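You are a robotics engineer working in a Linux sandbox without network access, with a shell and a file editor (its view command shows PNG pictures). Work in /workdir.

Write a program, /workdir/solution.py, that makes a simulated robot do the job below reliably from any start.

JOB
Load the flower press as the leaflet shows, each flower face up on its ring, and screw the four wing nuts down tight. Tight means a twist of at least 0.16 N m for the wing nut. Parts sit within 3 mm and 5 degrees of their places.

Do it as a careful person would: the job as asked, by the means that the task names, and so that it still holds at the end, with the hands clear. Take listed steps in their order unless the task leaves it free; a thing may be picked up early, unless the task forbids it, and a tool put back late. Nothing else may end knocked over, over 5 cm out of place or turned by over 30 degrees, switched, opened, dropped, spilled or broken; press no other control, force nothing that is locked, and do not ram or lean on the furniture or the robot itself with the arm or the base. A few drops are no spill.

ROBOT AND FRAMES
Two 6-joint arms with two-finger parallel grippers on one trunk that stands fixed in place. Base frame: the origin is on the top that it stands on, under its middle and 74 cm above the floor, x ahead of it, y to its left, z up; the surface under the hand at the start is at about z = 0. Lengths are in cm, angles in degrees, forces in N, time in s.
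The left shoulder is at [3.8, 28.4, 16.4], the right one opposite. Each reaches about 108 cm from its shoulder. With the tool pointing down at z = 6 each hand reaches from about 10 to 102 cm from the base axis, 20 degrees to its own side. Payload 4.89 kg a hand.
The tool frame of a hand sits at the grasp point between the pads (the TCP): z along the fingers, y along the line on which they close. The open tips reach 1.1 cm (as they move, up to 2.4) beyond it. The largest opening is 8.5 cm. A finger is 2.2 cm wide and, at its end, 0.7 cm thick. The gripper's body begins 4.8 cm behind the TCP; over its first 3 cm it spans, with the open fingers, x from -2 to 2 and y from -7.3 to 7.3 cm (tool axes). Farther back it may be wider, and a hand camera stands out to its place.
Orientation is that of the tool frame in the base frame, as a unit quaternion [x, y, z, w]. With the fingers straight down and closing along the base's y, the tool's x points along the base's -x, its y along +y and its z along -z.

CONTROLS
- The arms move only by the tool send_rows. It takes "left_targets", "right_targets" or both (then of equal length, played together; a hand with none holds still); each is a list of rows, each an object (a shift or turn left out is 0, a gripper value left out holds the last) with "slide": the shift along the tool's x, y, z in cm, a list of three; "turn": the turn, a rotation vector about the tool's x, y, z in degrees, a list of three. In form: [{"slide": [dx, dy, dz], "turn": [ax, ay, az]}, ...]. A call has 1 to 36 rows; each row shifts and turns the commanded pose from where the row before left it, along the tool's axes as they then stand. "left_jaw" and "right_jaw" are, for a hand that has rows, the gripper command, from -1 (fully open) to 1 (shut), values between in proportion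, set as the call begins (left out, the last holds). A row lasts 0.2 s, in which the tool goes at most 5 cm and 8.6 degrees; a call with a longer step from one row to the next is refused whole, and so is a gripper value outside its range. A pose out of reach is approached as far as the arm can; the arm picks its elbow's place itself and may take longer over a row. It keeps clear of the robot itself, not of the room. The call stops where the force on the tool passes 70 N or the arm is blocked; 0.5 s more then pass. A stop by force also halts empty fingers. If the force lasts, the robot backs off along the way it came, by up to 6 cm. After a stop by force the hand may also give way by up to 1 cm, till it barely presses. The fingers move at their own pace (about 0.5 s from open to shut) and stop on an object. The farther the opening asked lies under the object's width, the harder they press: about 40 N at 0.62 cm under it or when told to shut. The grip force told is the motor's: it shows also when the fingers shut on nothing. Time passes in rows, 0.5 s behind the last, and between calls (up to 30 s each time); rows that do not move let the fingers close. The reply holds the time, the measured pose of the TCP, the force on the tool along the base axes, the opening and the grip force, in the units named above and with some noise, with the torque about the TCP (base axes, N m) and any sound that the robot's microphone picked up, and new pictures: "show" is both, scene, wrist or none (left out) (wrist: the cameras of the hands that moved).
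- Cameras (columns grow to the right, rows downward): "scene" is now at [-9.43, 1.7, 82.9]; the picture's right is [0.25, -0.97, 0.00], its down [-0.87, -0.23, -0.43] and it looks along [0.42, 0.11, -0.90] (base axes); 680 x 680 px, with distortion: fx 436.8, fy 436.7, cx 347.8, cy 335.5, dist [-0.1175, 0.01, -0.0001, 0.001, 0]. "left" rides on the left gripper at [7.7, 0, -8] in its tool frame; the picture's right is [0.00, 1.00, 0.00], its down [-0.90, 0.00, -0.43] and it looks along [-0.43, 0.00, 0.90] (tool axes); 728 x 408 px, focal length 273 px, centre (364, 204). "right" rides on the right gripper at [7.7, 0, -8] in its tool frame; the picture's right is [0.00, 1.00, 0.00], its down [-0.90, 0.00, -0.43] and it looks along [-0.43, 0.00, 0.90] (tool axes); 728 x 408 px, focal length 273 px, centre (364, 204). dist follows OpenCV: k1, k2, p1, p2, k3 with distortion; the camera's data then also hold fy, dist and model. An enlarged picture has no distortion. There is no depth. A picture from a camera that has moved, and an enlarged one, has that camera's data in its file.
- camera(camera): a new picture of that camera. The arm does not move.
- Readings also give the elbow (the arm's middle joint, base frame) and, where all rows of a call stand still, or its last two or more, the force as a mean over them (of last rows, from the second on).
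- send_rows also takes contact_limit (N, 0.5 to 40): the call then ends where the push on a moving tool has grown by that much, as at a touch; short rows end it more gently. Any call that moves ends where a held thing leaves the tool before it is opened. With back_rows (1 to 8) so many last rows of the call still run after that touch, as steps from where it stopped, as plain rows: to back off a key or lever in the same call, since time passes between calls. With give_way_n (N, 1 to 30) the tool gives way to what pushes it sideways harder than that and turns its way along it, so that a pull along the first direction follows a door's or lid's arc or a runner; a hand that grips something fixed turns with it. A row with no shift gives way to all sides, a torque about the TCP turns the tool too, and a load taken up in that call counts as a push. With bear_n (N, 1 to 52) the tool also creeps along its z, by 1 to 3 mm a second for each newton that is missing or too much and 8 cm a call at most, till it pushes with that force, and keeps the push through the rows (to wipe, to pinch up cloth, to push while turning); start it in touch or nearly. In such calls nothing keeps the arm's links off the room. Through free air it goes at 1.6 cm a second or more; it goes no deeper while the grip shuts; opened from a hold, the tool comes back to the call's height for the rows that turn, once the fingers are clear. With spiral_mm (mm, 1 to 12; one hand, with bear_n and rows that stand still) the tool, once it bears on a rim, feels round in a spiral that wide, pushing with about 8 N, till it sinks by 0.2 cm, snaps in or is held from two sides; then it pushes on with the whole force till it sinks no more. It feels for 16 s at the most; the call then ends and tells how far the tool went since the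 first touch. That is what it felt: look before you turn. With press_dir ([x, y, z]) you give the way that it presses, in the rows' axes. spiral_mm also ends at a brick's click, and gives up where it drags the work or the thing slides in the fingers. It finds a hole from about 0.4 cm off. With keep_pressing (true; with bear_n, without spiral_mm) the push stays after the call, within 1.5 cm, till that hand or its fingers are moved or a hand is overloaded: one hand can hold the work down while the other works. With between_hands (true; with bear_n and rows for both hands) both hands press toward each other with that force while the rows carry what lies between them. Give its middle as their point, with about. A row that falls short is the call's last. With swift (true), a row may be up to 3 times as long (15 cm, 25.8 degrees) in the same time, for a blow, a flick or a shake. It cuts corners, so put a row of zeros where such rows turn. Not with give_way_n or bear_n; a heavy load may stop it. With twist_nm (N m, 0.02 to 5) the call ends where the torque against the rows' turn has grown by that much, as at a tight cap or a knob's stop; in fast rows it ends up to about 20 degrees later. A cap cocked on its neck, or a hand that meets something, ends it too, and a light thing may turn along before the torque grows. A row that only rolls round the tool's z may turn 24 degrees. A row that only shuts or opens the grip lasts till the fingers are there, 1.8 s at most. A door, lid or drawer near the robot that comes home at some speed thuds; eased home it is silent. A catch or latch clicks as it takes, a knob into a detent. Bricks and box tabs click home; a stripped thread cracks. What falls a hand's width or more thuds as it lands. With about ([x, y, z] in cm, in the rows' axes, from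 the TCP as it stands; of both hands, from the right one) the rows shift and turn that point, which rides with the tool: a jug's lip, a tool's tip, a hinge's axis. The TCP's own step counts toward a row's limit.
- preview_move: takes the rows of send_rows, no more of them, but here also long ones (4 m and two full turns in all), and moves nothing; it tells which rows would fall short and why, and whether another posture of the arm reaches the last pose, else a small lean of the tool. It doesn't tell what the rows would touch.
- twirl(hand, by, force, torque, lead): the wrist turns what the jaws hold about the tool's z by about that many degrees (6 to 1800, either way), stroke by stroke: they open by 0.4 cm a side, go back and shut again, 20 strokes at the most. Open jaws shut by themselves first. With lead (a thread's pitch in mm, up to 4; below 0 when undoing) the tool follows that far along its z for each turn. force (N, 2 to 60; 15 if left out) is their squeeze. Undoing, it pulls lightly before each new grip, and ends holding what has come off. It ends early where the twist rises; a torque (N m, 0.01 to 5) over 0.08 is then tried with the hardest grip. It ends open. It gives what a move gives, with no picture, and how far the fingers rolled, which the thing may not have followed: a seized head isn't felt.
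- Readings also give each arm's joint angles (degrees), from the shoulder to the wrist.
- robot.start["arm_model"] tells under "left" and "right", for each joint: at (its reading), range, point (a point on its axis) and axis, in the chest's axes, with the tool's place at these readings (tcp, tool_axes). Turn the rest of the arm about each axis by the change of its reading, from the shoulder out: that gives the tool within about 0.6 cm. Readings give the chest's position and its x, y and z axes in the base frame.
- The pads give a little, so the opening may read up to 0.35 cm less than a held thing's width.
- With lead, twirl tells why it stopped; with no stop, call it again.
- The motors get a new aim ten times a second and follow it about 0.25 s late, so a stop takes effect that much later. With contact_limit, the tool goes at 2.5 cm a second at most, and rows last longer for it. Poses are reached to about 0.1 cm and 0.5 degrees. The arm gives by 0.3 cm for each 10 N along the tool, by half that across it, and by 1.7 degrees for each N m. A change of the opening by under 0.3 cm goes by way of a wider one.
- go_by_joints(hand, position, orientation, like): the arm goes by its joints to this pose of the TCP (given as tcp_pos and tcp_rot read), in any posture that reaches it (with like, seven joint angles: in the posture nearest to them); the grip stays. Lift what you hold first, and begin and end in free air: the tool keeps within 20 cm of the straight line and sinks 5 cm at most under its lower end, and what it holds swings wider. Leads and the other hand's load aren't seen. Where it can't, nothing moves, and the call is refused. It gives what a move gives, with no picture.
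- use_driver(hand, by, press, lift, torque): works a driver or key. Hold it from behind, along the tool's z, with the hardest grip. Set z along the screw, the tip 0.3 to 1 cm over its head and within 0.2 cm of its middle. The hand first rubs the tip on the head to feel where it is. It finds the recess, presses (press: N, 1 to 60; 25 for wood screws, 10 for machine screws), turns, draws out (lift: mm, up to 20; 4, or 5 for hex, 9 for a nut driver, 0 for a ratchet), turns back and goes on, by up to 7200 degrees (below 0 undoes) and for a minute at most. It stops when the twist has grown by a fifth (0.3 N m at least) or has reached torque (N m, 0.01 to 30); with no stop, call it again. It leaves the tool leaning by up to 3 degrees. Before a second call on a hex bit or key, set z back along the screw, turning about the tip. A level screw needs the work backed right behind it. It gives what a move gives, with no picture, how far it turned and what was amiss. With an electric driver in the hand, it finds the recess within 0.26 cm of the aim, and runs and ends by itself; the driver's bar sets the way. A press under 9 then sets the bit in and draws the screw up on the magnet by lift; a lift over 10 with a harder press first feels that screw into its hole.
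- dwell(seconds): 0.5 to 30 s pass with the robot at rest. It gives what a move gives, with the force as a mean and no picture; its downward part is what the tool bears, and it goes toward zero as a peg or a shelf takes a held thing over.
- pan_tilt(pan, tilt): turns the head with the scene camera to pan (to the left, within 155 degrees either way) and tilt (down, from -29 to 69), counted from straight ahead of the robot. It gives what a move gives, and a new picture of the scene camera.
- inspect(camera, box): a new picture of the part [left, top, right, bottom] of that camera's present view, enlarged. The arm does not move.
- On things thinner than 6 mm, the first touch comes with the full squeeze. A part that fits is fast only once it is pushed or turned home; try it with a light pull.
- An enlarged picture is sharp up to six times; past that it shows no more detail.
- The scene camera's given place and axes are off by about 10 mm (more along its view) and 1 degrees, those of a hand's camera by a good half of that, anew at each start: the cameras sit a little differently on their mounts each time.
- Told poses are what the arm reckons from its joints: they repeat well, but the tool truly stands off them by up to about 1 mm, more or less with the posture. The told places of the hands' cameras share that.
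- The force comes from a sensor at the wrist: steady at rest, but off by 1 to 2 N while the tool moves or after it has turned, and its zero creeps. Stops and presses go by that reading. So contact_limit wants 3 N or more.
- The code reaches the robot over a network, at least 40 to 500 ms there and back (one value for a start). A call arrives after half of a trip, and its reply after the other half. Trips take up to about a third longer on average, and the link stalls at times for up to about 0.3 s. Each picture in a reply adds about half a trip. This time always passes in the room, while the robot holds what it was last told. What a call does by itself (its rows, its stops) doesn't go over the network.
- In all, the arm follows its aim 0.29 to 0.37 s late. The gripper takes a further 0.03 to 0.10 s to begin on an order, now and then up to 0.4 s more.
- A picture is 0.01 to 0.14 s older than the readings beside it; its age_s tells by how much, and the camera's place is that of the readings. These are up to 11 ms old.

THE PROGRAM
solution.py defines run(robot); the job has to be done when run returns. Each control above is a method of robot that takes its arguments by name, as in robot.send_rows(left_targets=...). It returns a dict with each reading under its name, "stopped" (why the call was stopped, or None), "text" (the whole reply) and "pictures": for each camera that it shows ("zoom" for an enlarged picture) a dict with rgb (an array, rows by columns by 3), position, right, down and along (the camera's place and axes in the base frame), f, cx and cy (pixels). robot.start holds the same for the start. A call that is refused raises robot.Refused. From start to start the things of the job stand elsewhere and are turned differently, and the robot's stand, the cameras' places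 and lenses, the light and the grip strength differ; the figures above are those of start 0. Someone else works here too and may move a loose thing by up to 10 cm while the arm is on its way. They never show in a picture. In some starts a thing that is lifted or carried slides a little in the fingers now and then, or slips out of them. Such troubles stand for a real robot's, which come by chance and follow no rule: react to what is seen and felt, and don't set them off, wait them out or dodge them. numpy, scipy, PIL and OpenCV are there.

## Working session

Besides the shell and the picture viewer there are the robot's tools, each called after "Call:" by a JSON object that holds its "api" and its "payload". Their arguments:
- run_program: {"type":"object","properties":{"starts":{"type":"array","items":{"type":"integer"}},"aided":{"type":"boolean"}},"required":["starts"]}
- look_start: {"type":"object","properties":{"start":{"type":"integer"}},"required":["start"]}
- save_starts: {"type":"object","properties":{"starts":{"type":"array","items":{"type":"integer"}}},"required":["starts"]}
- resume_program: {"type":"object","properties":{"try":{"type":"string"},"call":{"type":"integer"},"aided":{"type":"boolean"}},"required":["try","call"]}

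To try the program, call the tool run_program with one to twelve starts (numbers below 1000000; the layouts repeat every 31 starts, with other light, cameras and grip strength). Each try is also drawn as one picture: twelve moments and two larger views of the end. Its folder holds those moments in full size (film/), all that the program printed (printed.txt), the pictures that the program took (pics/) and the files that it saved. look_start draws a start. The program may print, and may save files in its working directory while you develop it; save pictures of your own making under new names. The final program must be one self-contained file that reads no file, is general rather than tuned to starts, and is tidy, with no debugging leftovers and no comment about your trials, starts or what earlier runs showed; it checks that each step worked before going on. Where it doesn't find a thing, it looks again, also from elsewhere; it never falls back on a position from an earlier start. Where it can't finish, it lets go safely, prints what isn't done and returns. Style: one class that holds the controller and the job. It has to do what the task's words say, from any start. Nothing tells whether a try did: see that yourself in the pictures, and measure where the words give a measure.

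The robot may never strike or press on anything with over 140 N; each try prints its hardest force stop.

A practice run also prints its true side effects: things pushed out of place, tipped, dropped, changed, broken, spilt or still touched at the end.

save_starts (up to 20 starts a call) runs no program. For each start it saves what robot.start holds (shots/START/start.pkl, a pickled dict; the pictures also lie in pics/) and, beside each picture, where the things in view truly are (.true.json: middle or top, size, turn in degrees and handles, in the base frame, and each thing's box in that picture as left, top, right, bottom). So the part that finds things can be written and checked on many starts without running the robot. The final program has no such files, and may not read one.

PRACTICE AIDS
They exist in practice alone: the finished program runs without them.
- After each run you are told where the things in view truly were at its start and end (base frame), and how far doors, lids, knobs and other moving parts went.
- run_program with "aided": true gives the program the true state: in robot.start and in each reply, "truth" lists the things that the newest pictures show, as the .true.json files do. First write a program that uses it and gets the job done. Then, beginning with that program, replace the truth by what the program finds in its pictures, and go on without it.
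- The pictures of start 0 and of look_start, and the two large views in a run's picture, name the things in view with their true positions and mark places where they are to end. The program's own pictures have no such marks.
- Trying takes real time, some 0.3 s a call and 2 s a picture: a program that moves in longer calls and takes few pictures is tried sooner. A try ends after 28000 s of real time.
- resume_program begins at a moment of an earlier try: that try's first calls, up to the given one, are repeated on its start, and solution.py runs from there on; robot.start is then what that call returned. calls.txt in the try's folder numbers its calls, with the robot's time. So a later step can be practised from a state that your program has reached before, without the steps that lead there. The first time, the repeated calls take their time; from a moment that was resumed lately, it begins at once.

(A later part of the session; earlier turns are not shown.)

```bash
cd /workdir && cat src/15_clear.py src/20_motion.py src/55_pick.py
```

```text
    # ----------------------------------------------------------- clearance

    def boxes(self, ignore):
        """Moves into the frames of the things' boxes, and the boxes' half sizes."""
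        boxes = [(np.linalg.inv(thing.pose @ self.frame(middle)), half) for thing in self.things
                 if not any(thing is other for other in ignore) for middle, half in BOXES[thing.kind]]
        boxes.append((self.frame((0, 0, 50)), (200, 200, 50 - 3 * any(other == "table" for other in ignore))))
        return [np.array(part) for part in zip(*boxes)]

    def spheres(self, hand, joints, opening):
        """Rows of x, y, z, radius that cover the upper arm, the rest of the arm, and the hand with its load."""
        arm, moves, parts = self.arms[hand], self.link_moves(hand, joints), []
        for link, start, end, radius in arm.links:
            points = np.linspace(start, end, int(np.linalg.norm(end - start) / 3) + 2)
            parts.append(np.c_[self.apply(moves[link], points), np.full(len(points), radius)])
        half = opening / 2
        tool = [(0, 0, -7.5, 2.8), (7.7, 0, -8.5, 2.4), (5, 0, -10.5, 2.0)]
        for side in (-1, 1):
            tool += [(0, side * (4.5 + opening / 10), -6.5, 2.0), (0, side * (half + 1.2), -3.0, 1.5),
                     (0, side * (half + 0.3), self.tip_reach(opening) - 1.2, 1.1)]
        tool = np.vstack([tool, self.load[hand]])
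        tool[:, :3] = self.apply(moves[-1] @ arm.tool, tool[:, :3])
        return np.vstack(parts[:2]), np.vstack(parts[2:]), tool

    @staticmethod
    def sphere_gap(first, second):
        distance = np.linalg.norm(first[:, None, :3] - second[None, :, :3], axis=2)
        return (distance - first[:, None, 3] - second[None, :, 3]).min()

    def gauge(self, hand, opening=None, ignore=()):
        """A function that gives, for an arm's joint angles, the least gap between it and all else.

        ignore holds things to leave out; with "table" that too, and with "parked" the other arm counts as parked.
        """
        opening = self.width(hand) if opening is None else opening
        other = OTHER[hand]
        parked = any(item == "parked" for item in ignore)
        posture = self.inverse(other, self.parking(other)) if parked else self.joints(other)
        feet = np.array([(*arm.points[0][:2], z, 6.5) for arm in self.arms.values() for z in range(1, 18, 4)])
        mast = np.vstack([np.linspace((0, 0, 10, 2.2), (-14, 0, 80, 2.2), 24), (0, 0, 1, 5.5), (0, 0, 9, 5), (-7, 0, 10, 3)])
        mast[:, :3] = self.apply(self.flat(ORIGIN, self.now["head pan, tilt"][0]), mast[:, :3])
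        others = np.vstack([*self.spheres(other, posture, self.width(other)), mast])
        into, halves = self.boxes(ignore)

        def room(joints):
            upper, arm, tool = self.spheres(hand, joints, opening)
            moving, own = np.vstack([arm, tool]), np.vstack([feet, upper])
            out = np.abs(moving[:, :3] @ into[:, :3, :3].transpose(0, 2, 1) + into[:, None, :3, 3]) - halves[:, None]
            distance = np.linalg.norm(np.maximum(out, 0), axis=2) + np.minimum(out.max(axis=2), 0)
            return min(self.sphere_gap(np.vstack([upper, moving]), others) - 1.5, self.sphere_gap(arm[-12:], own) - 0.5,
                       self.sphere_gap(tool, own) - 1.8, (distance - moving[:, 3]).min())

        return room

    def postures(self, hand, poses):
        """Joint angles along a run of poses, or None if the arm can't follow them."""
        postures = []
        for pose in poses:
            joints = self.inverse(hand, pose)
            if joints is None or (postures and np.abs(joints - postures[-1]).max() > 45):
                return None
            postures.append(joints)
        return postures

    def clearance(self, hand, poses, opening=None, ignore=(), give_up=-np.inf):
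        """Least gap between the arm and all else over a run of poses; -inf if it can't follow them."""
        postures, least = self.postures(hand, poses), np.inf
        if postures is None:
            return -np.inf
        for gap in map(self.gauge(hand, opening, ignore), postures):
            least = min(least, gap)
            if least <= give_up:
                break
        return least

    def line(self, *poses):
        """Poses at short steps along straight lines through the given ones."""
        steps = [poses[0]]
        for start, end in zip(poses, poses[1:]):
            distance, angle = self.gap(start, end)
            count = int(max(distance / 3, angle / 7)) + 1
            steps += [self.between(start, end, (i + 1) / count) for i in range(count)]
        return steps

    def joint_steps(self, hand, first, last):
        """Joint angles at short, even steps from one posture to another."""
        distance = self.gap(self.forward(hand, first), self.forward(hand, last))[0]
        return list(np.linspace(first, last, int(max(np.abs(last - first).max() / 6, distance / 3.5)) + 2))

    def sweep(self, hand, start, end, postures=None):
        """Poses from one to another through the given postures, or with all joints turning evenly."""
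        first, last = self.inverse(hand, start), self.inverse(hand, end)
        if first is None or last is None:
            return [start, end]
        postures = postures or self.joint_steps(hand, first, last)
        errors = [np.linalg.inv(self.forward(hand, joints)) @ pose for joints, pose in ((first, start), (last, end))]
        return [self.forward(hand, joints) @ self.between(*errors, share)
                for joints, share in zip(postures, np.linspace(0, 1, len(postures)))]

    def explore(self, hand, ends, roomy):
        """Postures from one end to the other, found by growing a random tree from each until they meet; or None."""
        random = np.random.default_rng(0)

        def free(joints):
            again = self.inverse(hand, self.forward(hand, joints))
            return again is not None and np.abs(again - joints).max() < 3 and roomy(joints)

        def grow(tree, target):
            branch = tree[np.argmin([np.abs(branch[-1] - target).sum() for branch in tree])]
            for joints in takewhile(free, self.joint_steps(hand, branch[-1], target)[1:]):
                branch = branch + [joints]
                tree.append(branch)
            return branch

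        trees = [[[end]] for end in ends]
        for turn in range(150):
            tip = grow(trees[turn % 2], ends[0] + random.random() * (ends[1] - ends[0]) + random.normal(0, 30, 6))[-1]
            if np.allclose(grow(trees[1 - turn % 2], tip)[-1], tip):
                way = grow(trees[0], tip) + grow(trees[1], tip)[::-1]
                for _ in range(25):
                    first, last = np.sort(random.choice(len(way), 2, replace=False))
                    shortcut = self.joint_steps(hand, way[first], way[last])
                    if len(shortcut) <= last - first and all(map(free, shortcut)):
                        way[first:last + 1] = shortcut
                return way
        return None

    def detours(self, hand, start, goal):
        """Runs of poses from start to goal, from the most direct to the highest and widest."""
        foot = self.arms[hand].points[0]
        for wide, height in sorted(product((0, 10, 20), (0, 14, 20, 27, 36)), key=sum):
            first, last = (self.shifted(pose, UP * max(0, height - pose[2, 3])) for pose in (start, goal))
            for way in (self.line, partial(self.sweep, hand)):
                middle = way(first, last)
                if wide:
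                    halfway = middle[len(middle) // 2]
                    outward = (halfway[:3, 3] - foot) * (1, 1, 0)
                    halfway = self.shifted(halfway, outward * wide / np.linalg.norm(outward))
                    middle = way(first, halfway) + way(halfway, last)[1:]
                yield self.line(start, first)[:-1] + middle + self.line(last, goal)[1:]

    def routes(self, hand, start, goal, opening=None, ignore=()):
        """Clear runs of poses from start to goal: the plain ones with ample room, a winding one, then tight ones."""
        room, ends = self.gauge(hand, opening, ignore), [self.inverse(hand, pose) for pose in (start, goal)]
        if any(end is None for end in ends):
            return
        gaps = [room(end) for end in ends]

        def free(wanted, joints):
            """Near an end that has less room than is wanted, that much will do."""
            pose = self.forward(hand, joints)
            away = [np.dot(self.gap(pose, end), (1, 1 / 8)) for end in (start, goal)]
            return room(joints) > min(wanted, *(gap - 0.3 + max(0, far - 3) / 4 for gap, far in zip(gaps, away)))

        def plain(wanted):
            for poses in self.detours(hand, start, goal):
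                postures = self.postures(hand, poses)
                if postures and all(free(wanted, joints) for joints in postures):
                    yield poses

        yield from plain(1.5)
        winding = self.explore(hand, ends, partial(free, 1.5))
        if winding:
            yield self.sweep(hand, start, goal, winding)
        yield from plain(0.2)

    def in_reach(self, hand, poses):
        """Whether the robot itself finds that the arm can go through these poses from where it stands."""
        turns = [sum(np.multiply(self.gap(*pair), (1, 0.5))) for pair in zip(poses, poses[1:])]
        kept = list(range(len(poses)))
        while len(kept) > 36:
            kept.pop(1 + int(np.argmin([sum(turns[before:after]) for before, after in zip(kept, kept[2:])])))
        rows = self.rows(self.pose(hand), [poses[index] for index in kept], np.inf, np.inf)
        try:
            text = self.call("preview_move", **{hand + "_targets": rows})["text"]
        except self.robot.Refused:
            return False
        if "fall short" in text: self.debug("preview", hand, poses[-1][:3, 3], text[28:110])
        return "fall short" not in text

    def way_to(self, hand, goal, *onward, opening=None):
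        """A clear route to goal that the arm can follow, and follow on from there; or None."""
        routes = islice(self.routes(hand, self.pose(hand), goal, opening), 1 if onward else 5)
        return next((poses for poses in routes if self.in_reach(hand, poses[1:] + list(onward))), None)

    def in_view(self, hand, pose, point):
        """How far the arm at a pose stays from the head camera's line of sight to a point."""
        camera = self.whole["scene"].told[:3, 3]
        sight = np.c_[np.linspace(point, camera, 30)[4:], np.zeros(26)]
        return self.sphere_gap(sight, np.vstack(self.spheres(hand, self.inverse(hand, pose), 1.0)[:2]))

    # -------------------------------------------------------------- motion

    @staticmethod
    def require(condition, trouble):
        if not condition:
            raise RuntimeError(trouble)

    def call(self, control, **arguments):
        reply = getattr(self.robot, control)(**arguments)
        self.now.update(reply)
        return reply

    def pose(self, hand):
        return self.frame(self.now[hand + "_tcp_pos"], Rotation.from_quat(self.now[hand + "_tcp_rot"]).as_matrix())

    def width(self, hand):
        return self.now[hand + "_width"]

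    def rows(self, start, poses, step, swing):
        rows = []
        for end in poses:
            distance, angle = self.gap(start, end)
            count = int(max(1, np.ceil(distance / step), np.ceil(angle / swing)))
            last = start
            for i in range(1, count + 1):
                pose = self.between(start, end, i / count)
                change = np.linalg.inv(last) @ pose
                turn = Rotation.from_matrix(change[:3, :3]).as_rotvec(degrees=True)
                rows.append({"slide": change[:3, 3].tolist(), "turn": turn.tolist()})
                last = pose
            start = end
        return rows

    def move(self, hand, *poses, step=3.0, swing=8.0, opening=None, **options):
        """Takes the tool along straight lines through the poses; returns why it stopped, if it did."""
        rows = self.rows(self.pose(hand), poses, step, swing)
        if opening is not None:
            options[hand + "_jaw"] = self.jaw_value(opening)
        for first in range(0, len(rows), 36):
            stopped = self.call("send_rows", **{hand + "_targets": rows[first:first + 36]}, **options)["stopped"]
            if stopped:
                return stopped
        return None

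    @staticmethod
    def jaw_value(opening):
        return float(np.clip(1 - opening / 4.25, -1, 1))

    def set_jaws(self, hand, opening):
        for _ in range(3):
            reply = self.call("send_rows", **{hand + "_targets": [{}], hand + "_jaw": self.jaw_value(opening)})
            if not reply["stopped"]:
                break
        return self.width(hand)

    def roll(self, hand, degrees, step=23.0, **options):
        """Turns the tool about its own axis; clockwise for a tool that points down."""
        count = int(np.ceil(abs(degrees) / step))
        row = {"turn": [0, 0, float(degrees / count)]}
        return self.call("send_rows", **{hand + "_targets": [row] * count}, **options)["stopped"]

    def slide(self, hand, shift, step=1.0, **options):
        """Shifts the commanded pose along the base axes and leaves its orientation alone."""
        count = int(np.clip(np.ceil(np.linalg.norm(shift) / step), 1, 36))
        row = {"slide": (self.pose(hand)[:3, :3].T @ np.asarray(shift, float) / count).tolist()}
        return self.call("send_rows", **{hand + "_targets": [row] * count}, **options)["stopped"]

    def settle(self, hand, position, within=0.04, tries=5):
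        """Nudges the TCP until it stands at position; the joints stick a little."""
        for _ in range(tries):
            error = np.asarray(position) - self.pose(hand)[:3, 3]
            if np.linalg.norm(error * (1, 1, 0.5)) <= within:
                return
            self.slide(hand, 0.8 * error)

    def travel(self, hand, goal, opening=None):
        """Goes to a pose in free air by a clear route."""
        self.busy = hand
        for _ in range(3):
            poses = self.way_to(hand, goal, opening=max(self.width(hand), opening or 0))
            self.require(poses, f"the {hand} hand has no clear way to {goal[:3, 3].round()}")
            kept = [pose for last, pose in zip(poses, poses[1:]) if max(self.gap(last, pose)) > 0.01] or [goal]
            stopped = self.move(hand, *kept, step=4.5, swing=8.4, opening=opening)
            distance, angle = self.gap(self.pose(hand), goal)
            if not stopped and distance < 1.0 and angle < 3:
                return
            if stopped and not ("left the tool" in stopped and self.still_held(hand)):
                break
        raise RuntimeError(f"the {hand} hand did not get to {goal[:3, 3].round()}: {stopped or 'it fell short'}")

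    def viewpoint(self, hand, position, yaw, slant):
        """Tool pose that puts the camera at a position, looking down and slant degrees toward yaw."""
< truncated lines 285-313 >
        """Ways to grip one of the parts, those with enough room and little travel first."""
        plans = []
        for thing, hand, lean in product(things, self.arms, leans):
            for grip, yaw in self.grips(thing, lean):
                path = [*self.lookouts(grip, thing.pose, yaw, lean), self.grip_pose(grip, thing.pose, yaw, lean)]
                ignore = (thing, "table", "parked", self.stack if self.in_press(thing.pose) else None)
                room = self.clearance(hand, self.line(*path), GRIPS[grip].width + 1.2, ignore, -1)
                roll = abs(self.wrap(yaw - self.heading(hand, thing.pose[:3, 3])))
                failures = sum(np.dot(self.gap(path[-1], tried), (1, 0.1)) < 2 for tried in self.failed_grips)
                merit = min(room, 1.5) - self.gap(self.pose(hand), path[0])[0] / 200 - roll / 500 + lean / 60 - failures
                if room > -1:
                    plans.append(SimpleNamespace(merit=merit, room=room, thing=thing, hand=hand, grip=grip, yaw=yaw,
                                                 lean=lean, path=path))
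        return sorted(plans, key=lambda plan: -plan.merit)

    def plan_pick(self, things):
        """A way to grip a part, upright if there is room for that; strays in the press come first."""
        things = [thing for thing in things if self.in_press(thing.pose)] or things
        leans = [(0,), LEANS] if things[0].kind in ("washer", "nut") else [(0,)]
        for tight, some, self.swing in product((False, True), leans, SWINGS):
            plans = [plan for plan in self.pick_plans(things, some) if (plan.room < 0) == tight]
            for plan in sorted(plans[:30], key=lambda plan: plan.hand != plans[0].hand):
                self.take_over(plan.hand)
                if self.way_to(plan.hand, *plan.path):
                    return plan
        raise RuntimeError(f"no hand has room to grip a {things[0].kind}")

    def refine(self, view, kind, pose):
        """A part's exact pose at the height of a rough one, and how well it fits."""
        if kind == "nut":
            pose, share = self.find_flat_ring(view, pose, BORE_RADIUS, BOSS_RADIUS, 0.8)
            return pose, 1.6 * share
        if kind == "board":
            return self.fit([view], kind, pose, FLOATING, (0.4, 0.2, 0.15))
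        return self.fit([view], kind, pose, [0, 1], (0.45, 0.3, 0.2, 0.2))

    def sight(self, hand, thing, within):
        """The camera's place and the part's pose in an enlarged picture, if the part is about where it was."""
        grip, best = GRIPS[thing.kind], (0.45, None)
        view = self.zoom(hand, thing.pose[:3, 3], 12 if thing.kind == "board" else 3.2 + within)
        for height in (thing.pose[2, 3], *np.add(grip.rests, grip.face)):
            expected = self.on_level(thing.pose, height, view)
            for pose in self.finders[thing.kind](view, height) or [expected]:
                if self.gap(pose, expected)[0] < within + 1:
                    pose, share = self.refine(view, thing.kind, pose)
                    self.debug("sight", thing.kind, share, pose[:3, 3], self.yaw_of(pose))
                    best = max(best, (share, pose), key=lambda fit: fit[0])
            if best[0] > 0.7:
                break
        return view.pose[:3, 3], best[1]

    def locate(self, hand, thing, yaw, lean=0):
        """Measures a part from two sides and ends above it; a part that isn't there is forgotten."""
        rays = []
        for index, within in enumerate((2.0, 1.5)):
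            self.travel(hand, self.lookouts(thing.kind, thing.pose, yaw, lean)[index], GRIPS[thing.kind].width + 1.2)
            camera, pose = self.sight(hand, thing, within)
            if pose is None:
                self.forget(thing)
                raise RuntimeError(f"a {thing.kind} is not where it was")
            rays.append((camera, pose[:3, 3] - camera))
            thing.pose = self.flat(pose[:3, 3], self.yaw_of(thing.pose if index else pose))
        (first, along), (second, across) = rays
        lengths = np.linalg.lstsq(np.c_[along, -across], second - first, rcond=None)[0]
        point = first + lengths[0] * along
        miss = np.linalg.norm(point - second - lengths[1] * across)
        self.debug("locate", thing.kind, point, "miss", miss)
        self.require(miss < 0.25 and abs(point[2] - thing.pose[2, 3]) < 1.2, f"a {thing.kind} moved while it was measured")
        thing.pose = self.flat(point, self.yaw_of(thing.pose))

    def close_on_flower(self, hand, opening):
        """Shuts the fingers in short steps until they just bear on a flower; more would crush it."""
        for tighter in np.arange(7) * 0.03:
            self.set_jaws(hand, opening - tighter + 0.33)
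            self.set_jaws(hand, opening - tighter)
            if self.now[hand + "_finger_force"] >= 0.45:
                return

    def take_up(self, plan):
        """Measures a part, grips it and lifts it."""
        thing, hand, kind, grip = plan.thing, plan.hand, plan.thing.kind, GRIPS[plan.grip]
        self.debug("pick", kind, hand, thing.pose[:3, 3], plan.grip, plan.yaw, plan.lean, plan.room, self.swing)
        yaw = plan.yaw - self.yaw_of(thing.pose)
        self.failed_grips.append(plan.path[-1])
        self.locate(hand, thing, plan.yaw, plan.lean)
        yaw = plan.yaw + self.wrap(yaw + self.yaw_of(thing.pose) - plan.yaw, 180) * (kind == "nut")
        goal = self.grip_pose(plan.grip, thing.pose, yaw, plan.lean)
        self.move(hand, self.shifted(goal, (4 if kind == "board" else 2.5) * UP), opening=grip.width + 0.7 - plan.lean / 100)
        self.require(not self.move(hand, self.shifted(goal, 0.9 * UP), step=0.5, contact_limit=5), f"the way to a {kind} is blocked")
        if self.move(hand, goal, step=0.15, contact_limit=4):
            self.require(self.pose(hand)[2, 3] < goal[2, 3] + max(grip.depth, 0.4), f"the fingers do not get down to a {kind}")
            self.slide(hand, 0.06 * UP)
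        else:
            self.settle(hand, goal[:3, 3], 0.08, 2)
        if kind in FLOWERS:
            self.close_on_flower(hand, grip.width - grip.squeeze)
        else:
            self.set_jaws(hand, grip.width - grip.squeeze)
        show(self, hand, "gripped")
        here, above = self.pose(hand), self.shifted(self.pose(hand), 4 * UP)
        self.held = SimpleNamespace(hand=hand, kind=kind, pose=np.linalg.inv(here) @ thing.pose, width=grip.width,
                                    back=[above, here], opening=grip.width + 0.8, away=[above])
        self.slide(hand, 4 * UP, step=1.5)
        self.forget(thing)
        self.require(self.still_held(hand), f"the {kind} did not come along")
        self.failed_grips.pop()
        if kind == "board" and thing.pose[2, 3] > BLOCK_TOP:
            self.note("block", self.shifted(thing.pose, -BOARD_THICK * UP))
        if kind == "washer" and not plan.lean and abs(thing.pose[2, 3] - WASHER_TOP) < 0.3:
            self.rail_places.append(self.flat(thing.pose[:3, 3], yaw))
        spots = [(x, y, -0.6) for x, y in product(np.linspace(-7.2, 7.2, 7), repeat=2)] if kind == "board" else [ORIGIN]
        radius = 1.1 if kind == "board" else GRIPS[kind].width / 2
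        self.load[hand] = np.c_[self.apply(self.held.pose, spots), np.full(len(spots), radius)]

    def set_aside(self, plan):
        """Sets a part that was taken with a leaning hand down where an upright one can grip it."""
        hand, kind = plan.hand, plan.thing.kind
        if kind == "washer":
            places = [place @ self.flat(ORIGIN, half) for place in self.rail_places for half in (0, 180)]
        else:
            places = [block.pose @ self.flat(BOSS_HEIGHT * UP, turn) for block in self.known("block") for turn in range(0, 360, 45)]
        goals = [self.pointing_down(place[:3, 3], self.yaw_of(place), plan.lean) @ self.frame(-self.held.pose[:3, 3])
                 for place in places]
        rooms = [min(self.clearance(hand, [self.shifted(goal, 2 * UP)]), 1.0) - self.gap(self.pose(hand), goal) @ np.array([0.005, 0.002])
                 for goal in goals]
        roomy = [goals[index] for index in np.argsort(rooms)[::-1] if rooms[index] > -1]
        goal = next((goal for goal in roomy if self.way_to(hand, self.shifted(goal, 4 * UP), goal)), None)
        self.require(goal is not None, f"there is no place to set a {kind} down")
        self.travel(hand, self.shifted(goal, 4 * UP))
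        self.require(self.still_held(hand), f"the {kind} has slipped out")
        self.move(hand, self.shifted(goal, 0.8 * UP), step=1.0)
        self.move(hand, goal, step=0.15, contact_limit=4)
        pose = self.pose(hand) @ self.held.pose
        self.note(kind, self.flat(pose[:3, 3], self.yaw_of(pose)))
        self.release(hand, self.held.opening)
        self.slide(hand, 5 * UP, step=1.5)

    def pick(self, kind):
        """Takes up a part with an upright hand and gives that hand."""
        for _ in range(3):
            plan = self.plan_pick(self.stock(kind))
            self.take_up(plan)
            if not plan.lean:
                return plan.hand
            self.set_aside(plan)
        raise RuntimeError(f"no {kind} lies where it can be gripped upright")

    def still_held(self, hand):
        """Whether the part is between the fingers; measures anew where it is in them."""
        held = self.held
        if held is None or held.hand != hand or abs(self.width(hand) - held.width) > 0.3:
            return False
        if held.kind == "pad":
            return True
        expected = self.pose(hand) @ held.pose
        view = self.zoom(hand, expected[:3, 3], 12 if held.kind == "board" else 2.4)
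        if held.kind == "board":
            pose, share = self.fit([view], "board", expected, FREE)
        else:
            pose, share = self.refine(view, held.kind, expected)
        self.debug("in hand", held.kind, share, self.coordinates(np.linalg.inv(expected) @ pose))
        if share > 0.4:
            held.pose = np.linalg.inv(self.pose(hand)) @ pose
        return share > 0.4

    def release(self, hand, opening):
        self.held, self.load[hand] = None, NO_LOAD
        self.set_jaws(hand, opening)

    def best_yaw(self, hand, kind, pose, yaws, measuring=False):
        """The yaw that leaves the most room at a place in the press; measuring needs room for a look from above."""
        def path(yaw):
            goal = self.grip_pose(kind, pose, yaw)
            return [*self.lookouts(kind, pose, yaw)[:measuring], self.shifted(goal, 7 * UP), goal]

        def merit(yaw):
            room = self.clearance(hand, path(yaw), GRIPS[kind].width + 0.8, (self.stack, "table"))
            return min(room, 1.5) - abs(self.wrap(yaw - self.heading(hand, pose[:3, 3]))) / 500

        for yaw in sorted(yaws, key=merit, reverse=True):
            if self.way_to(hand, *path(yaw)):
                return yaw
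        raise RuntimeError(f"the {hand} hand has no room at the place for a {kind}")

    def hold_over(self, hand, point, height):
        """Brings the middle of the held part straight over a point, with the TCP at a height."""
        position = np.array([*(point - self.pose(hand)[:3, :3] @ self.held.pose[:3, 3])[:2], height])
        self.slide(hand, position - self.pose(hand)[:3, 3] + 0.2 * UP)
        self.settle(hand, position, 0.04, 4)

    def view_of_stack(self):
        """An enlarged picture of the stack from straight above, past the fingers of the hand that is at work."""
        middle = self.pad_seat(self.busy, 0, self.level)[:3, 3]
        yaw = self.heading(self.busy, middle)
        yaw += self.wrap(self.yaw_of(self.press[self.busy]) - yaw, 90)
        self.require(self.look_down(self.busy, middle, self.level + 30, yaw, 14.5), "there is no room to look at the press")
        return self.zoom(self.busy, middle, 12)

    def note_strays(self, view, kind, places, within):
        """Notes the parts that lie on the stack, but not in one of the places."""
        self.forget(*[thing for thing in self.known(kind) if self.in_press(thing.pose)])
        for pose in self.finders[kind](view, self.level + GRIPS[kind].face):
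            pose, share = self.refine(view, kind, pose)
            if share > 0.5 and self.in_press(pose) and all(np.hypot(*(pose[:3, 3] - place)[:2]) > within for place in places):
                self.debug("stray", kind, pose[:3, 3])
                self.note(kind, pose)

    # ------------------------------------------------------------- flowers

    def flower_place(self, hand, corner):
        """Where a flower's heart belongs: midway between its ring and that ring's place in the press."""
        seat, offset = self.pad_seat(hand, 0, self.level + HEART_HEIGHT), np.array([*corner, 0]) * RING_OFFSET
        return (self.apply(seat @ self.pad_shift, offset) + self.apply(seat, offset)) / 2

    def bare_rings(self, kind, corners):
        """Looks at the top pad and gives the rings that have no flower on their middle."""
        view, seat = self.view_of_stack(), self.pad_seat(self.busy, 0, self.level)
        pad, share = self.fit([view], "pad", seat)
        if share > 0.4:
            self.pad_shift = np.linalg.inv(seat) @ pad
        places = {corner: self.flower_place(self.busy, corner) for corner in corners}
        fits = {corner: self.refine(view, kind, self.flat(place)) for corner, place in places.items()}
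        self.debug("rings", share, self.coordinates(self.pad_shift), [(round(share, 2), (pose[:2, 3] - places[c][:2]).round(2).tolist()) for c, (pose, share) in fits.items()])
        filled = [corner for corner, (pose, share) in fits.items()
                  if share > 0.6 and np.linalg.norm(pose[:3, 3] - places[corner]) < 0.17]
        self.note_strays(view, kind, [places[corner] for corner in filled], 1.0)
        strays = any(self.in_press(thing.pose) for thing in self.known(kind))
        return [corner for corner in corners if corner not in filled
                and (strays or self.chart(view, self.flat(places[corner]), 0.5, 0.05).blue.mean() > 0.5)]

    def lay_flower(self, kind, corner):
        hand, grip = self.pick(kind), GRIPS[kind]
        place = self.flower_place(hand, corner)
        turns = np.degrees(np.arctan2(corner[1], corner[0])) + np.array([0, 180]) if any(corner) else np.arange(0, 360, 45)
        yaw = self.best_yaw(hand, kind, self.flat(place), self.yaw_of(self.press[hand]) + turns)
        goal = self.grip_pose(kind, self.flat(place), yaw)
        self.travel(hand, self.shifted(goal, (BOLT_TOP + 3 - self.level) * UP))
        self.move(hand, self.shifted(goal, 1.8 * UP), step=1.5)
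        self.require(self.still_held(hand), f"the {kind} has slipped out")
        self.hold_over(hand, place, self.level + 0.12 + max(self.tip_reach(grip.width), self.held.pose[2, 3] + HEART_HEIGHT))
        self.release(hand, grip.width + 0.7)
        self.slide(hand, 8 * UP, step=2)
        self.stack.pose = self.shifted(self.stack.pose, (self.level + FLOWER_THICK - self.stack.pose[2, 3]) * UP)
```

```bash
cd /workdir && cat src/60_board.py src/65_bolts.py src/80_job.py; cat src/40_survey.py
```

```text
    # ----------------------------------------------------------- top board

    def lay_board(self):
        hand = self.pick("board")
        seat = self.pad_seat(hand, 0, self.level + BOARD_THICK)
        square = self.yaw_of(seat) + self.yaw_of(self.pose(hand)) + 180 - self.yaw_of(self.pose(hand) @ self.held.pose)
        load, self.load[hand] = self.load[hand], NO_LOAD
        seat = seat @ self.flat(ORIGIN, self.best_yaw(hand, "board", seat, square + np.arange(0, 360, 90)) - square)
        self.load[hand], rise = load, BOLT_TOP - self.level
        self.travel(hand, self.shifted(seat, (rise + 2.5) * UP) @ np.linalg.inv(self.held.pose))
        for offset in ((0, 0, 0), (0, 0, 0), (0.15, 0, 0), (-0.15, 0, 0), (0, 0.15, 0), (0, -0.15, 0), None):
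            self.require(offset and self.still_held(hand), "the top board does not go over the bolts")
            goal = self.shifted(seat, (rise + 0.4) * UP + offset) @ np.linalg.inv(self.held.pose)
            self.move(hand, goal, step=0.7, swing=2)
            self.settle(hand, goal[:3, 3], 0.05, 4)
            self.slide(hand, -(rise + 0.7) * UP, step=0.15, contact_limit=7)
            short = (self.pose(hand) @ self.held.pose)[2, 3] - seat[2, 3]
            self.debug("board short", short)
            if short < 0.4:
                break
            self.slide(hand, (rise + 1 - short) * UP)
        self.release(hand, GRIPS["board"].width + 1.5)
        self.slide(hand, 7 * UP, step=2)
        self.level += BOARD_THICK
        self.stack.pose = self.shifted(self.stack.pose, BOARD_THICK * UP)
        self.note("lid", self.stack.pose)

    # ---------------------------------------------------- washers and nuts

    def on_bolt(self, hand, corner, height):
        return self.apply(self.press[hand], (*np.multiply(corner, BOLT_OFFSET), height - BASE_TOP))

    def thread_on(self, hand, corner, depth):
        """Measures a bolt's tip and slips the held washer or nut over it, at least 0.4 cm and at most depth."""
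        kind, grip = self.held.kind, GRIPS[self.held.kind]
        tip = self.on_bolt(hand, corner, BOLT_TOP)
        place = self.flat(tip + grip.face * UP)
        yaw = self.best_yaw(hand, kind, self.shifted(place, 3 * UP), self.heading(hand, tip) + np.arange(0, 360, 45), True)
        self.travel(hand, self.lookouts(kind, place, yaw)[0])
        seen, share = self.find_flat_ring(self.zoom(hand, tip, 1.2), self.flat(tip), 0, BOLT_TIP_RADIUS, 0.35)
        self.debug("tip", share, seen[:3, 3] - tip)
        tip = seen[:3, 3] if share > 0.35 else tip
        self.move(hand, self.shifted(self.grip_pose(kind, place, yaw), 2 * UP))
        for offset in ((0, 0, 0), (0, 0, 0), (0.12, 0, 0), (-0.12, 0, 0), (0, 0.12, 0), (0, -0.12, 0)):
            self.require(self.still_held(hand), f"the {kind} has slipped out")
            touching = BOLT_TOP + grip.face + self.held.pose[2, 3]
            self.hold_over(hand, tip + offset, touching + 0.45)
            self.slide(hand, -(depth + 0.45) * UP, step=0.12, contact_limit=4)
            reached = touching - self.pose(hand)[2, 3]
            if 0.15 < reached < 0.5:
                self.debug("pushing again", reached)
                self.slide(hand, (reached - depth) * UP, step=0.08, contact_limit=4)
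                reached = touching - self.pose(hand)[2, 3]
            self.debug("threaded", kind, reached)
            if reached > 0.4:
                self.release(hand, grip.width + 0.8)
                self.slide(hand, 4 * UP, step=2)
                return
            self.held.pose[2, 3] -= min(reached, 0)
            self.slide(hand, 1.0 * UP)
        raise RuntimeError(f"the {kind} does not go over its bolt")

    def bare_bolts(self):
        """Looks at the top board and gives the bolts that have no washer round them."""
        view = self.view_of_stack()
        places = {corner: self.on_bolt(self.busy, corner, self.level + WASHER_THICK) for corner in CROSSWISE}
        charts = {corner: self.chart(view, self.flat(place), 0.9, 0.05) for corner, place in places.items()}
        self.debug("bolts", [(chart.wood | chart.brown | chart.yellow).mean().round(2) for chart in charts.values()])
        self.note_strays(view, "washer", places.values(), 1.2)
        return [corner for corner, chart in charts.items() if (chart.wood | chart.brown | chart.yellow).mean() > 0.35]

    def lay_washer(self, corner):
        hand = self.pick("washer")
        below = max(self.tip_reach(GRIPS["washer"].width) - self.held.pose[2, 3] - WASHER_THICK, 0)
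        self.thread_on(hand, corner, BOLT_TOP - self.level - below - 0.2)

    def bolts_without_nuts(self):
        """Looks at the top board and gives the bolts that have no nut on them."""
        view = self.view_of_stack()
        self.forget(*self.known("fitted nut"))
        places = {corner: self.on_bolt(self.busy, corner, BOLT_TOP) for corner in CROSSWISE}
        bare = []
        for corner, place in places.items():
            chart = self.chart(view, self.flat(place), 0.8, 0.05)
            self.debug("brass", chart.yellow.mean())
            if chart.yellow.mean() > 0.25:
                self.note("fitted nut", self.flat(place))
            else:
                bare.append(corner)
        self.note_strays(view, "nut", places.values(), 1.5)
        return bare

    def lay_nut(self, corner):
        self.thread_on(self.pick("nut"), corner, 1.0)

    def straddle(self, hand, nut, height):
        """Tool pose with a finger on either side of a nut's wings, and with room for the wrist to turn on."""
        yaw = self.yaw_of(self.pose(hand)) + 180
        winding = self.winding(hand) + yaw - self.yaw_of(nut.pose)
        return self.pointing_down((*nut.pose[:2, 3], height), yaw + self.winding(hand) - self.wrap(winding + 35, 180) + 35)

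    def stroke(self, hand, briskly):
        """Turns the wrist to the end of its stroke; True, with the fingers open, if the nut came tight on the way.

        The sensor's zero wanders as the wrist turns, so the twist is taken against a reading with the fingers open.
        """
        if briskly:
            self.roll(hand, STROKE_END - self.winding(hand), 16, twist_nm=0.2)
        twists = [self.now[hand + "_torque"][2]]
        for _ in range(70):
            step = 8 if twists[-1] - min(twists[-5:]) < 0.08 and twists[-1] - min(twists) < 0.16 else 3
            if self.winding(hand) > STROKE_END - 4:
                return False
            self.require(not self.roll(hand, step), "the hand is stopped while it turns a nut")
            twists.append(self.now[hand + "_torque"][2])
            if twists[-1] - min(twists) >= AIMED_TWIST:
                self.set_jaws(hand, CLEAR_OF_WINGS)
                self.debug("probe", self.winding(hand), np.array(twists[-9:]), self.now[hand + "_torque"][2])
                twists = [self.now[hand + "_torque"][2], twists[-1]]
                if twists[1] - twists[0] >= AIMED_TWIST:
                    return True
                self.set_jaws(hand, ASTRIDE_WINGS)
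        raise RuntimeError("the wrist does not turn")

    def screw_down(self, corner):
        """Pushes a nut round by its wings, half a turn at a time, until it is tight on its washer."""
        if corner in self.bolts_without_nuts():
            self.lay_nut(corner)
        hand, seated = self.busy, self.level + WASHER_THICK + BOSS_HEIGHT
        nut = SimpleNamespace(kind="nut", pose=self.flat(self.on_bolt(hand, corner, BOLT_TOP + 0.2)))
        yaws = self.heading(hand, nut.pose[:3, 3]) + np.arange(0, 360, 45)
        self.locate(hand, nut, self.best_yaw(hand, "nut", self.shifted(nut.pose, 3 * UP), yaws, True))
        start = self.straddle(hand, nut, seated + 0.15 + self.tip_reach(ASTRIDE_WINGS))
        self.travel(hand, self.shifted(start, 3.5 * UP), ASTRIDE_WINGS)
        self.set_jaws(hand, ASTRIDE_WINGS)
        self.require(not self.move(hand, start, step=0.5, contact_limit=5), "the way to a nut's wings is blocked")
        to_go = nut.pose[2, 3] - seated
        while True:
            self.settle(hand, start[:3, 3], 0.08, 3)
            if self.stroke(hand, to_go > 0.19):
                break
            self.debug("stroke", to_go, self.winding(hand), self.pose(hand)[:3, 3], self.width(hand), self.now[hand + "_torque"][2])
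            to_go -= THREAD_PITCH / 2
            self.require(to_go > -0.4, "a nut turns without getting tight")
            self.set_jaws(hand, CLEAR_OF_WINGS)
            self.require(not self.roll(hand, -2 * STROKE_END), "the hand is stopped while it turns back")
            self.set_jaws(hand, ASTRIDE_WINGS)
        self.slide(hand, 4 * UP, step=2)
        self.require(to_go < 0.3, "a nut is stuck above its washer")

    # ----------------------------------------------------------------- job

    def let_go(self):
        """Puts back what is held, opens the fingers and draws the working hand clear."""
        hand, held = self.busy, self.held
        away = [self.nudged(self.pose(hand), (0, 0, -4, 0, 0, 0))]
        if self.still_held(hand):
            try:
                self.slide(hand, 4 * UP, step=1.5)
                self.travel(hand, held.back[0])
                self.move(hand, held.back[1], step=0.4, contact_limit=5)
                away = held.away
            except (RuntimeError, self.robot.Refused):
                self.slide(hand, -self.pose(hand)[2, 3] * UP, step=0.5, contact_limit=5)
                away = [self.nudged(self.pose(hand), (0, 0, -4, 0, 0, 0))]
        self.release(hand, held.opening if held else self.width(hand) + 0.8)
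        self.move(hand, *away, step=1.3, swing=4)
        self.slide(hand, max(0, 16 - self.pose(hand)[2, 3]) * UP, step=2)
        if abs(self.winding(hand)) > 160:
            self.roll(hand, -20 * np.sign(self.winding(hand)))

    def recover(self):
        """After a setback: frees the hand and looks at what now lies below it."""
        self.let_go()
        if self.busy in self.press and self.look_down(self.busy, self.pose(self.busy)[:3, 3] * (1, 1, 0), 34):
            self.take_stock(self.look(self.busy))

    def attempt(self, step, *arguments):
        for _ in range(TRIES - 1):
            try:
                return step(*arguments)
            except (RuntimeError, self.robot.Refused) as trouble:
                print(f"Trying again: {trouble}")
                self.debug("SETBACK", trouble)
                self.recover()
        return step(*arguments)

    def fill(self, empty_places, put):
        """Puts parts in until a look shows none of their places empty."""
        def put_next():
            empty = empty_places()
            if empty:
                put(empty[0])
            return not empty

        self.require(any(self.attempt(put_next) for _ in range(4 + TRIES)), "the parts do not stay in their places")

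    def work(self):
        pad = partial(self.attempt, self.lay_pad)
        steps = [
            ("finding the press and its parts", partial(self.attempt, self.get_ready)),
            ("the first pad", pad),
            ("the daisies", partial(self.fill, partial(self.bare_rings, "daisy", CORNERS), partial(self.lay_flower, "daisy"))),
            ("the second pad", pad),
            ("the gerbera", partial(self.fill, partial(self.bare_rings, "gerbera", [(0, 0)]), partial(self.lay_flower, "gerbera"))),
            ("the third pad", pad),
            ("the top board", partial(self.attempt, self.lay_board)),
            ("the washers", partial(self.fill, self.bare_bolts, self.lay_washer)),
            ("putting on the wing nuts", partial(self.fill, self.bolts_without_nuts, self.lay_nut)),
            *[(f"tightening wing nut {number}", partial(self.attempt, self.screw_down, corner))
              for number, corner in enumerate(CROSSWISE, 1)],
        ]
        steps = steps[getattr(self, "skip", 0):]
        try:
            while steps:
                steps[0][1]()
                self.skip = getattr(self, "skip", 0) + 1; checkpoint(self, f"s{self.skip}")
                steps.pop(0)
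            print("The press is loaded and its four wing nuts are tight.")
        except (RuntimeError, LookupError, self.robot.Refused) as trouble:
            print(f"Stopped: {trouble}. Not done: {', '.join(name for name, _ in steps)}.")
            self.let_go()
        for hand in (self.busy, OTHER[self.busy]):
            with suppress(RuntimeError, self.robot.Refused):
                self.park(hand)


def run(robot):
    FlowerPress(robot).work()
    # -------------------------------------------------------------- survey

    def note(self, kind, pose):
        """Keeps a thing in mind, or corrects the place of one that is known already."""
        if kind in ("pad", "board"):
            self.forget(*[block for block in self.known("block") if self.gap(block.pose, pose)[0] < 4])
        for thing in self.known(kind):
            if self.gap(thing.pose, pose)[0] < 2.4:
                thing.pose = pose
                return thing
        self.things.append(SimpleNamespace(kind=kind, pose=pose))
        return self.things[-1]

    def known(self, kind):
        return [thing for thing in self.things if thing.kind == kind]

    def forget(self, *gone):
        self.things = [thing for thing in self.things if not any(thing is other for other in gone)]

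    def heading(self, hand, point):
        """Direction from an arm's foot to a point."""
        x, y, _ = np.asarray(point) - self.arms[hand].points[0]
        return np.degrees(np.arctan2(y, x))

    def parking(self, hand):
        """Where a hand waits: high up, and swung outward as far as the other hand needs."""
        x, y, _ = self.arms[hand].points[0]
        swung = self.flat((x, y, 0), np.sign(y) * self.swing)
        return swung @ self.pointing_down((30 + self.swing / 4.5, 3 * np.sign(y), 40))

    def park(self, hand):
        if self.gap(self.pose(hand), self.parking(hand))[0] > 2:
            self.travel(hand, self.parking(hand))

    def take_over(self, hand):
        """Gets the other hand out of the way."""
        self.park(OTHER[hand])
        self.busy = hand

    def overview(self):
        """Finds the press and the tall things near it with the head camera."""
        for hand in self.arms:
            self.slide(hand, (0, 0, max(0, 38 - self.pose(hand)[2, 3])), step=4)
        for hand in self.arms:
            self.park(hand)
        pan, tilt = self.now["head pan, tilt"]
        for turn in (20, -20, 0, None):
            view = self.look("scene")
            bases = self.find_bases(view)
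            if bases:
                break
            if turn is None:
                raise RuntimeError("the press is nowhere to be seen")
            self.call("pan_tilt", pan=pan + turn, tilt=tilt - 4)
        for pose in self.find_pots(view):
            self.note("pot", pose)
        for pose in self.find_leaflets(view):
            self.note("leaflet", pose)
            self.note("wall", self.flat(self.apply(pose, (LEAFLET_LENGTH, 0, 0))))
        seen = self.fit([view], "base", self.on_level(bases[0], BASE_TOP, view), reaches=(1.0, 0.6))[0]
        self.stack, self.bolts = self.note("stack", seen), self.note("bolts", seen)

    def on_level(self, pose, height, view):
        """pose moved along the line of sight to a height."""
        camera = view.pose[:3, 3]
        return self.flat(camera + (pose[:3, 3] - camera) * (height - camera[2]) / (pose[2, 3] - camera[2]),
                         self.yaw_of(pose))

    def calibrate(self, hand):
        """Looks at the press from several sides; solves for its place and for how the camera sits."""
        press = self.stack.pose
        home = self.heading(hand, press[:3, 3])
        views, traces = [], []
        for turn, height, ahead, aside in ((0, 36, 8, 0), (-120, 26, 6, 6), (-120, 26, 10, -7), (0, 24, 6, -7),
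                                           (0, 24, 6, 7), (120, 26, 10, 7), (120, 26, 6, -6), (60, 22, 5, 0)):
            place = press[:3, 3] + self.spin(UP, home + turn) @ (self.mounts[hand][0, 3] - ahead, aside, 0)
            goal = self.pointing_down((*place[:2], height + self.mounts[hand][2, 3]), home + turn)
            if self.clearance(hand, [goal]) < 1.5 or not self.way_to(hand, goal):
                continue
            self.travel(hand, goal)
            view = self.zoom(hand, press[:3, 3], 13)
            for base in self.find_bases(view)[:1]:
                base, share = self.fit([view], "base", base, FREE, (0.4, 0.2, 0.15))
                if share > 0.5 and self.gap(base, press)[0] < 6:
                    views.append(view)
                    traces.append(self.trace(view, self.models["base"], base, 0.15))
                    press = self.on_level(base, BASE_TOP, view)
        if len(views) < 4:
            raise RuntimeError(f"the {hand} camera does not get a clear view of the press")

        def errors(change):
            correction, pose = self.nudged(np.eye(4), change[:6]), self.nudged(press, change[6:] @ np.eye(6)[LEVEL])
            return np.concatenate([self.misfit(traced, view.told @ correction, pose)
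                                   for traced, view in zip(traces, views)] + [change[:6] * 0.01])

        change = np.zeros(9)
        for scale in (0.5, 0.05):
            change = least_squares(errors, change, loss="soft_l1", f_scale=scale).x
        self.corrections[hand] = self.nudged(np.eye(4), change[:6])
        self.press[hand] = self.nudged(press, change[6:] @ np.eye(6)[LEVEL])
        self.debug("calibrate", hand, len(views), change[:6], self.press[hand][:3, 3], self.yaw_of(self.press[hand]), np.median(np.abs(errors(change))))
        shift = self.press[hand][:3, 3] - self.stack.pose[:3, 3]
        for thing in self.known("leaflet") + self.known("wall") + self.known("pot"):
            thing.pose = self.shifted(thing.pose, shift)
        self.stack.pose = self.bolts.pose = self.press[hand]

    def calibrate_head(self):
        """Corrects the head camera's pose so that it sees the press where the hands found it."""
        press = self.press["scene"] = self.bolts.pose
        view = self.zoom("scene", press[:3, 3], 15)
        bases = self.find_bases(view)
        if not bases:
            raise RuntimeError("the head camera does not get a clear view of the press")
        base = self.fit([view], "base", bases[0], FLOATING, (0.4, 0.2, 0.15))[0]
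        traced = self.trace(view, self.models["base"], base, 0.15)

        def errors(change):
            return np.concatenate([self.misfit(traced, self.nudged(view.told, change), press), change * 0.15])

        change = np.zeros(6)
        for scale in (1.0, 0.1):
            change = least_squares(errors, change, loss="soft_l1", f_scale=scale).x
        self.corrections["scene"] = self.nudged(np.eye(4), change)
        self.debug("head", change, np.median(np.abs(errors(change))))

    def in_press(self, pose):
        """Whether a pose lies over the base or its tabs."""
        x, y, _ = np.abs(self.apply(np.linalg.inv(self.bolts.pose), pose[:3, 3]))
        return max(x, y) < BASE_HALF or (x < 1.5 and y < BASE_HALF + 2.5)

    def take_stock(self, view):
        """Notes the loose things in a whole picture, but not what is in the press or drawn on the leaflet."""
        chart = self.table_chart(view, 0)
        elsewhere = self.paper(chart) | ~self.table_top(chart)
        for kind, finder in self.finders.items():
            for pose in finder(view):
                behind = np.linalg.norm(chart.places - self.on_level(pose, 0, view)[:3, 3], axis=2) < 0.5
                heights = np.linspace(BASE_TOP, self.stack.pose[2, 3], 3)
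                if not (elsewhere[behind].any() or any(self.in_press(self.on_level(pose, z, view)) for z in heights)):
                    self.note(kind, pose)
        if not self.known("pot"):
            for pose in self.find_pots(view):
                self.note("pot", pose)

    def look_down(self, hand, target, height, yaw=None, slant=0):
        """Puts a hand's camera straight over a point; False if there is no room for that."""
        yaw = self.heading(hand, target) if yaw is None else yaw
        for turn in (0, 90, -90, 45, -45, 180):
            goal = self.viewpoint(hand, (*target[:2], height), yaw + turn, slant)
            if self.clearance(hand, [goal]) > 1.5 and self.way_to(hand, goal):
                self.travel(hand, goal)
                return True
        return False

    def survey(self, hand, spots=((4, 8, 180), (-12, 18, 0), (8, 32, 90)), height=44):
        """Looks over the hand's half of the table from above."""
        self.take_over(hand)
        side = np.sign(self.arms[hand].points[0][1])
        for ahead, aside, yaw in spots:
            if self.look_down(hand, self.bolts.pose[:3, 3] + (ahead, aside * side, 0), height, yaw * side):
                self.take_stock(self.look(hand))

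    def stock(self, kind):
        """The known parts of a kind; if there are none, they are looked for from farther and from nearer."""
        closer = [(ahead, aside, 0) for ahead, aside in product((-14, 14), (10, 30, 48))]
        if not self.known(kind):
            self.swing = SWINGS[-1]
            for hand in (self.busy, OTHER[self.busy]):
                self.park(hand)
            self.take_stock(self.look("scene"))
            self.swing = 0
        for hand, options in product((self.busy, OTHER[self.busy]), ({}, {"spots": closer, "height": 30})):
            if not self.known(kind):
                self.survey(hand, **options)
        if not self.known(kind):
            raise LookupError(f"no loose {kind} is to be seen")
        return self.known(kind)

    def get_ready(self):
        self.things = []
        self.overview()
        for hand in ("right", "left"):
            self.calibrate(hand)
            self.survey(hand)
            self.park(hand)
        self.calibrate_head()
        for first, second in combinations(self.known("washer"), 2):
            x, y, _ = second.pose[:3, 3] - first.pose[:3, 3]
            if abs(np.hypot(x, y) - WASHER_SPACING) < 0.4:
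                self.rail = np.degrees(np.arctan2(y, x))
        self.debug([(t.kind, *t.pose[:2, 3].round().astype(int).tolist()) for t in self.things], self.rail)
```

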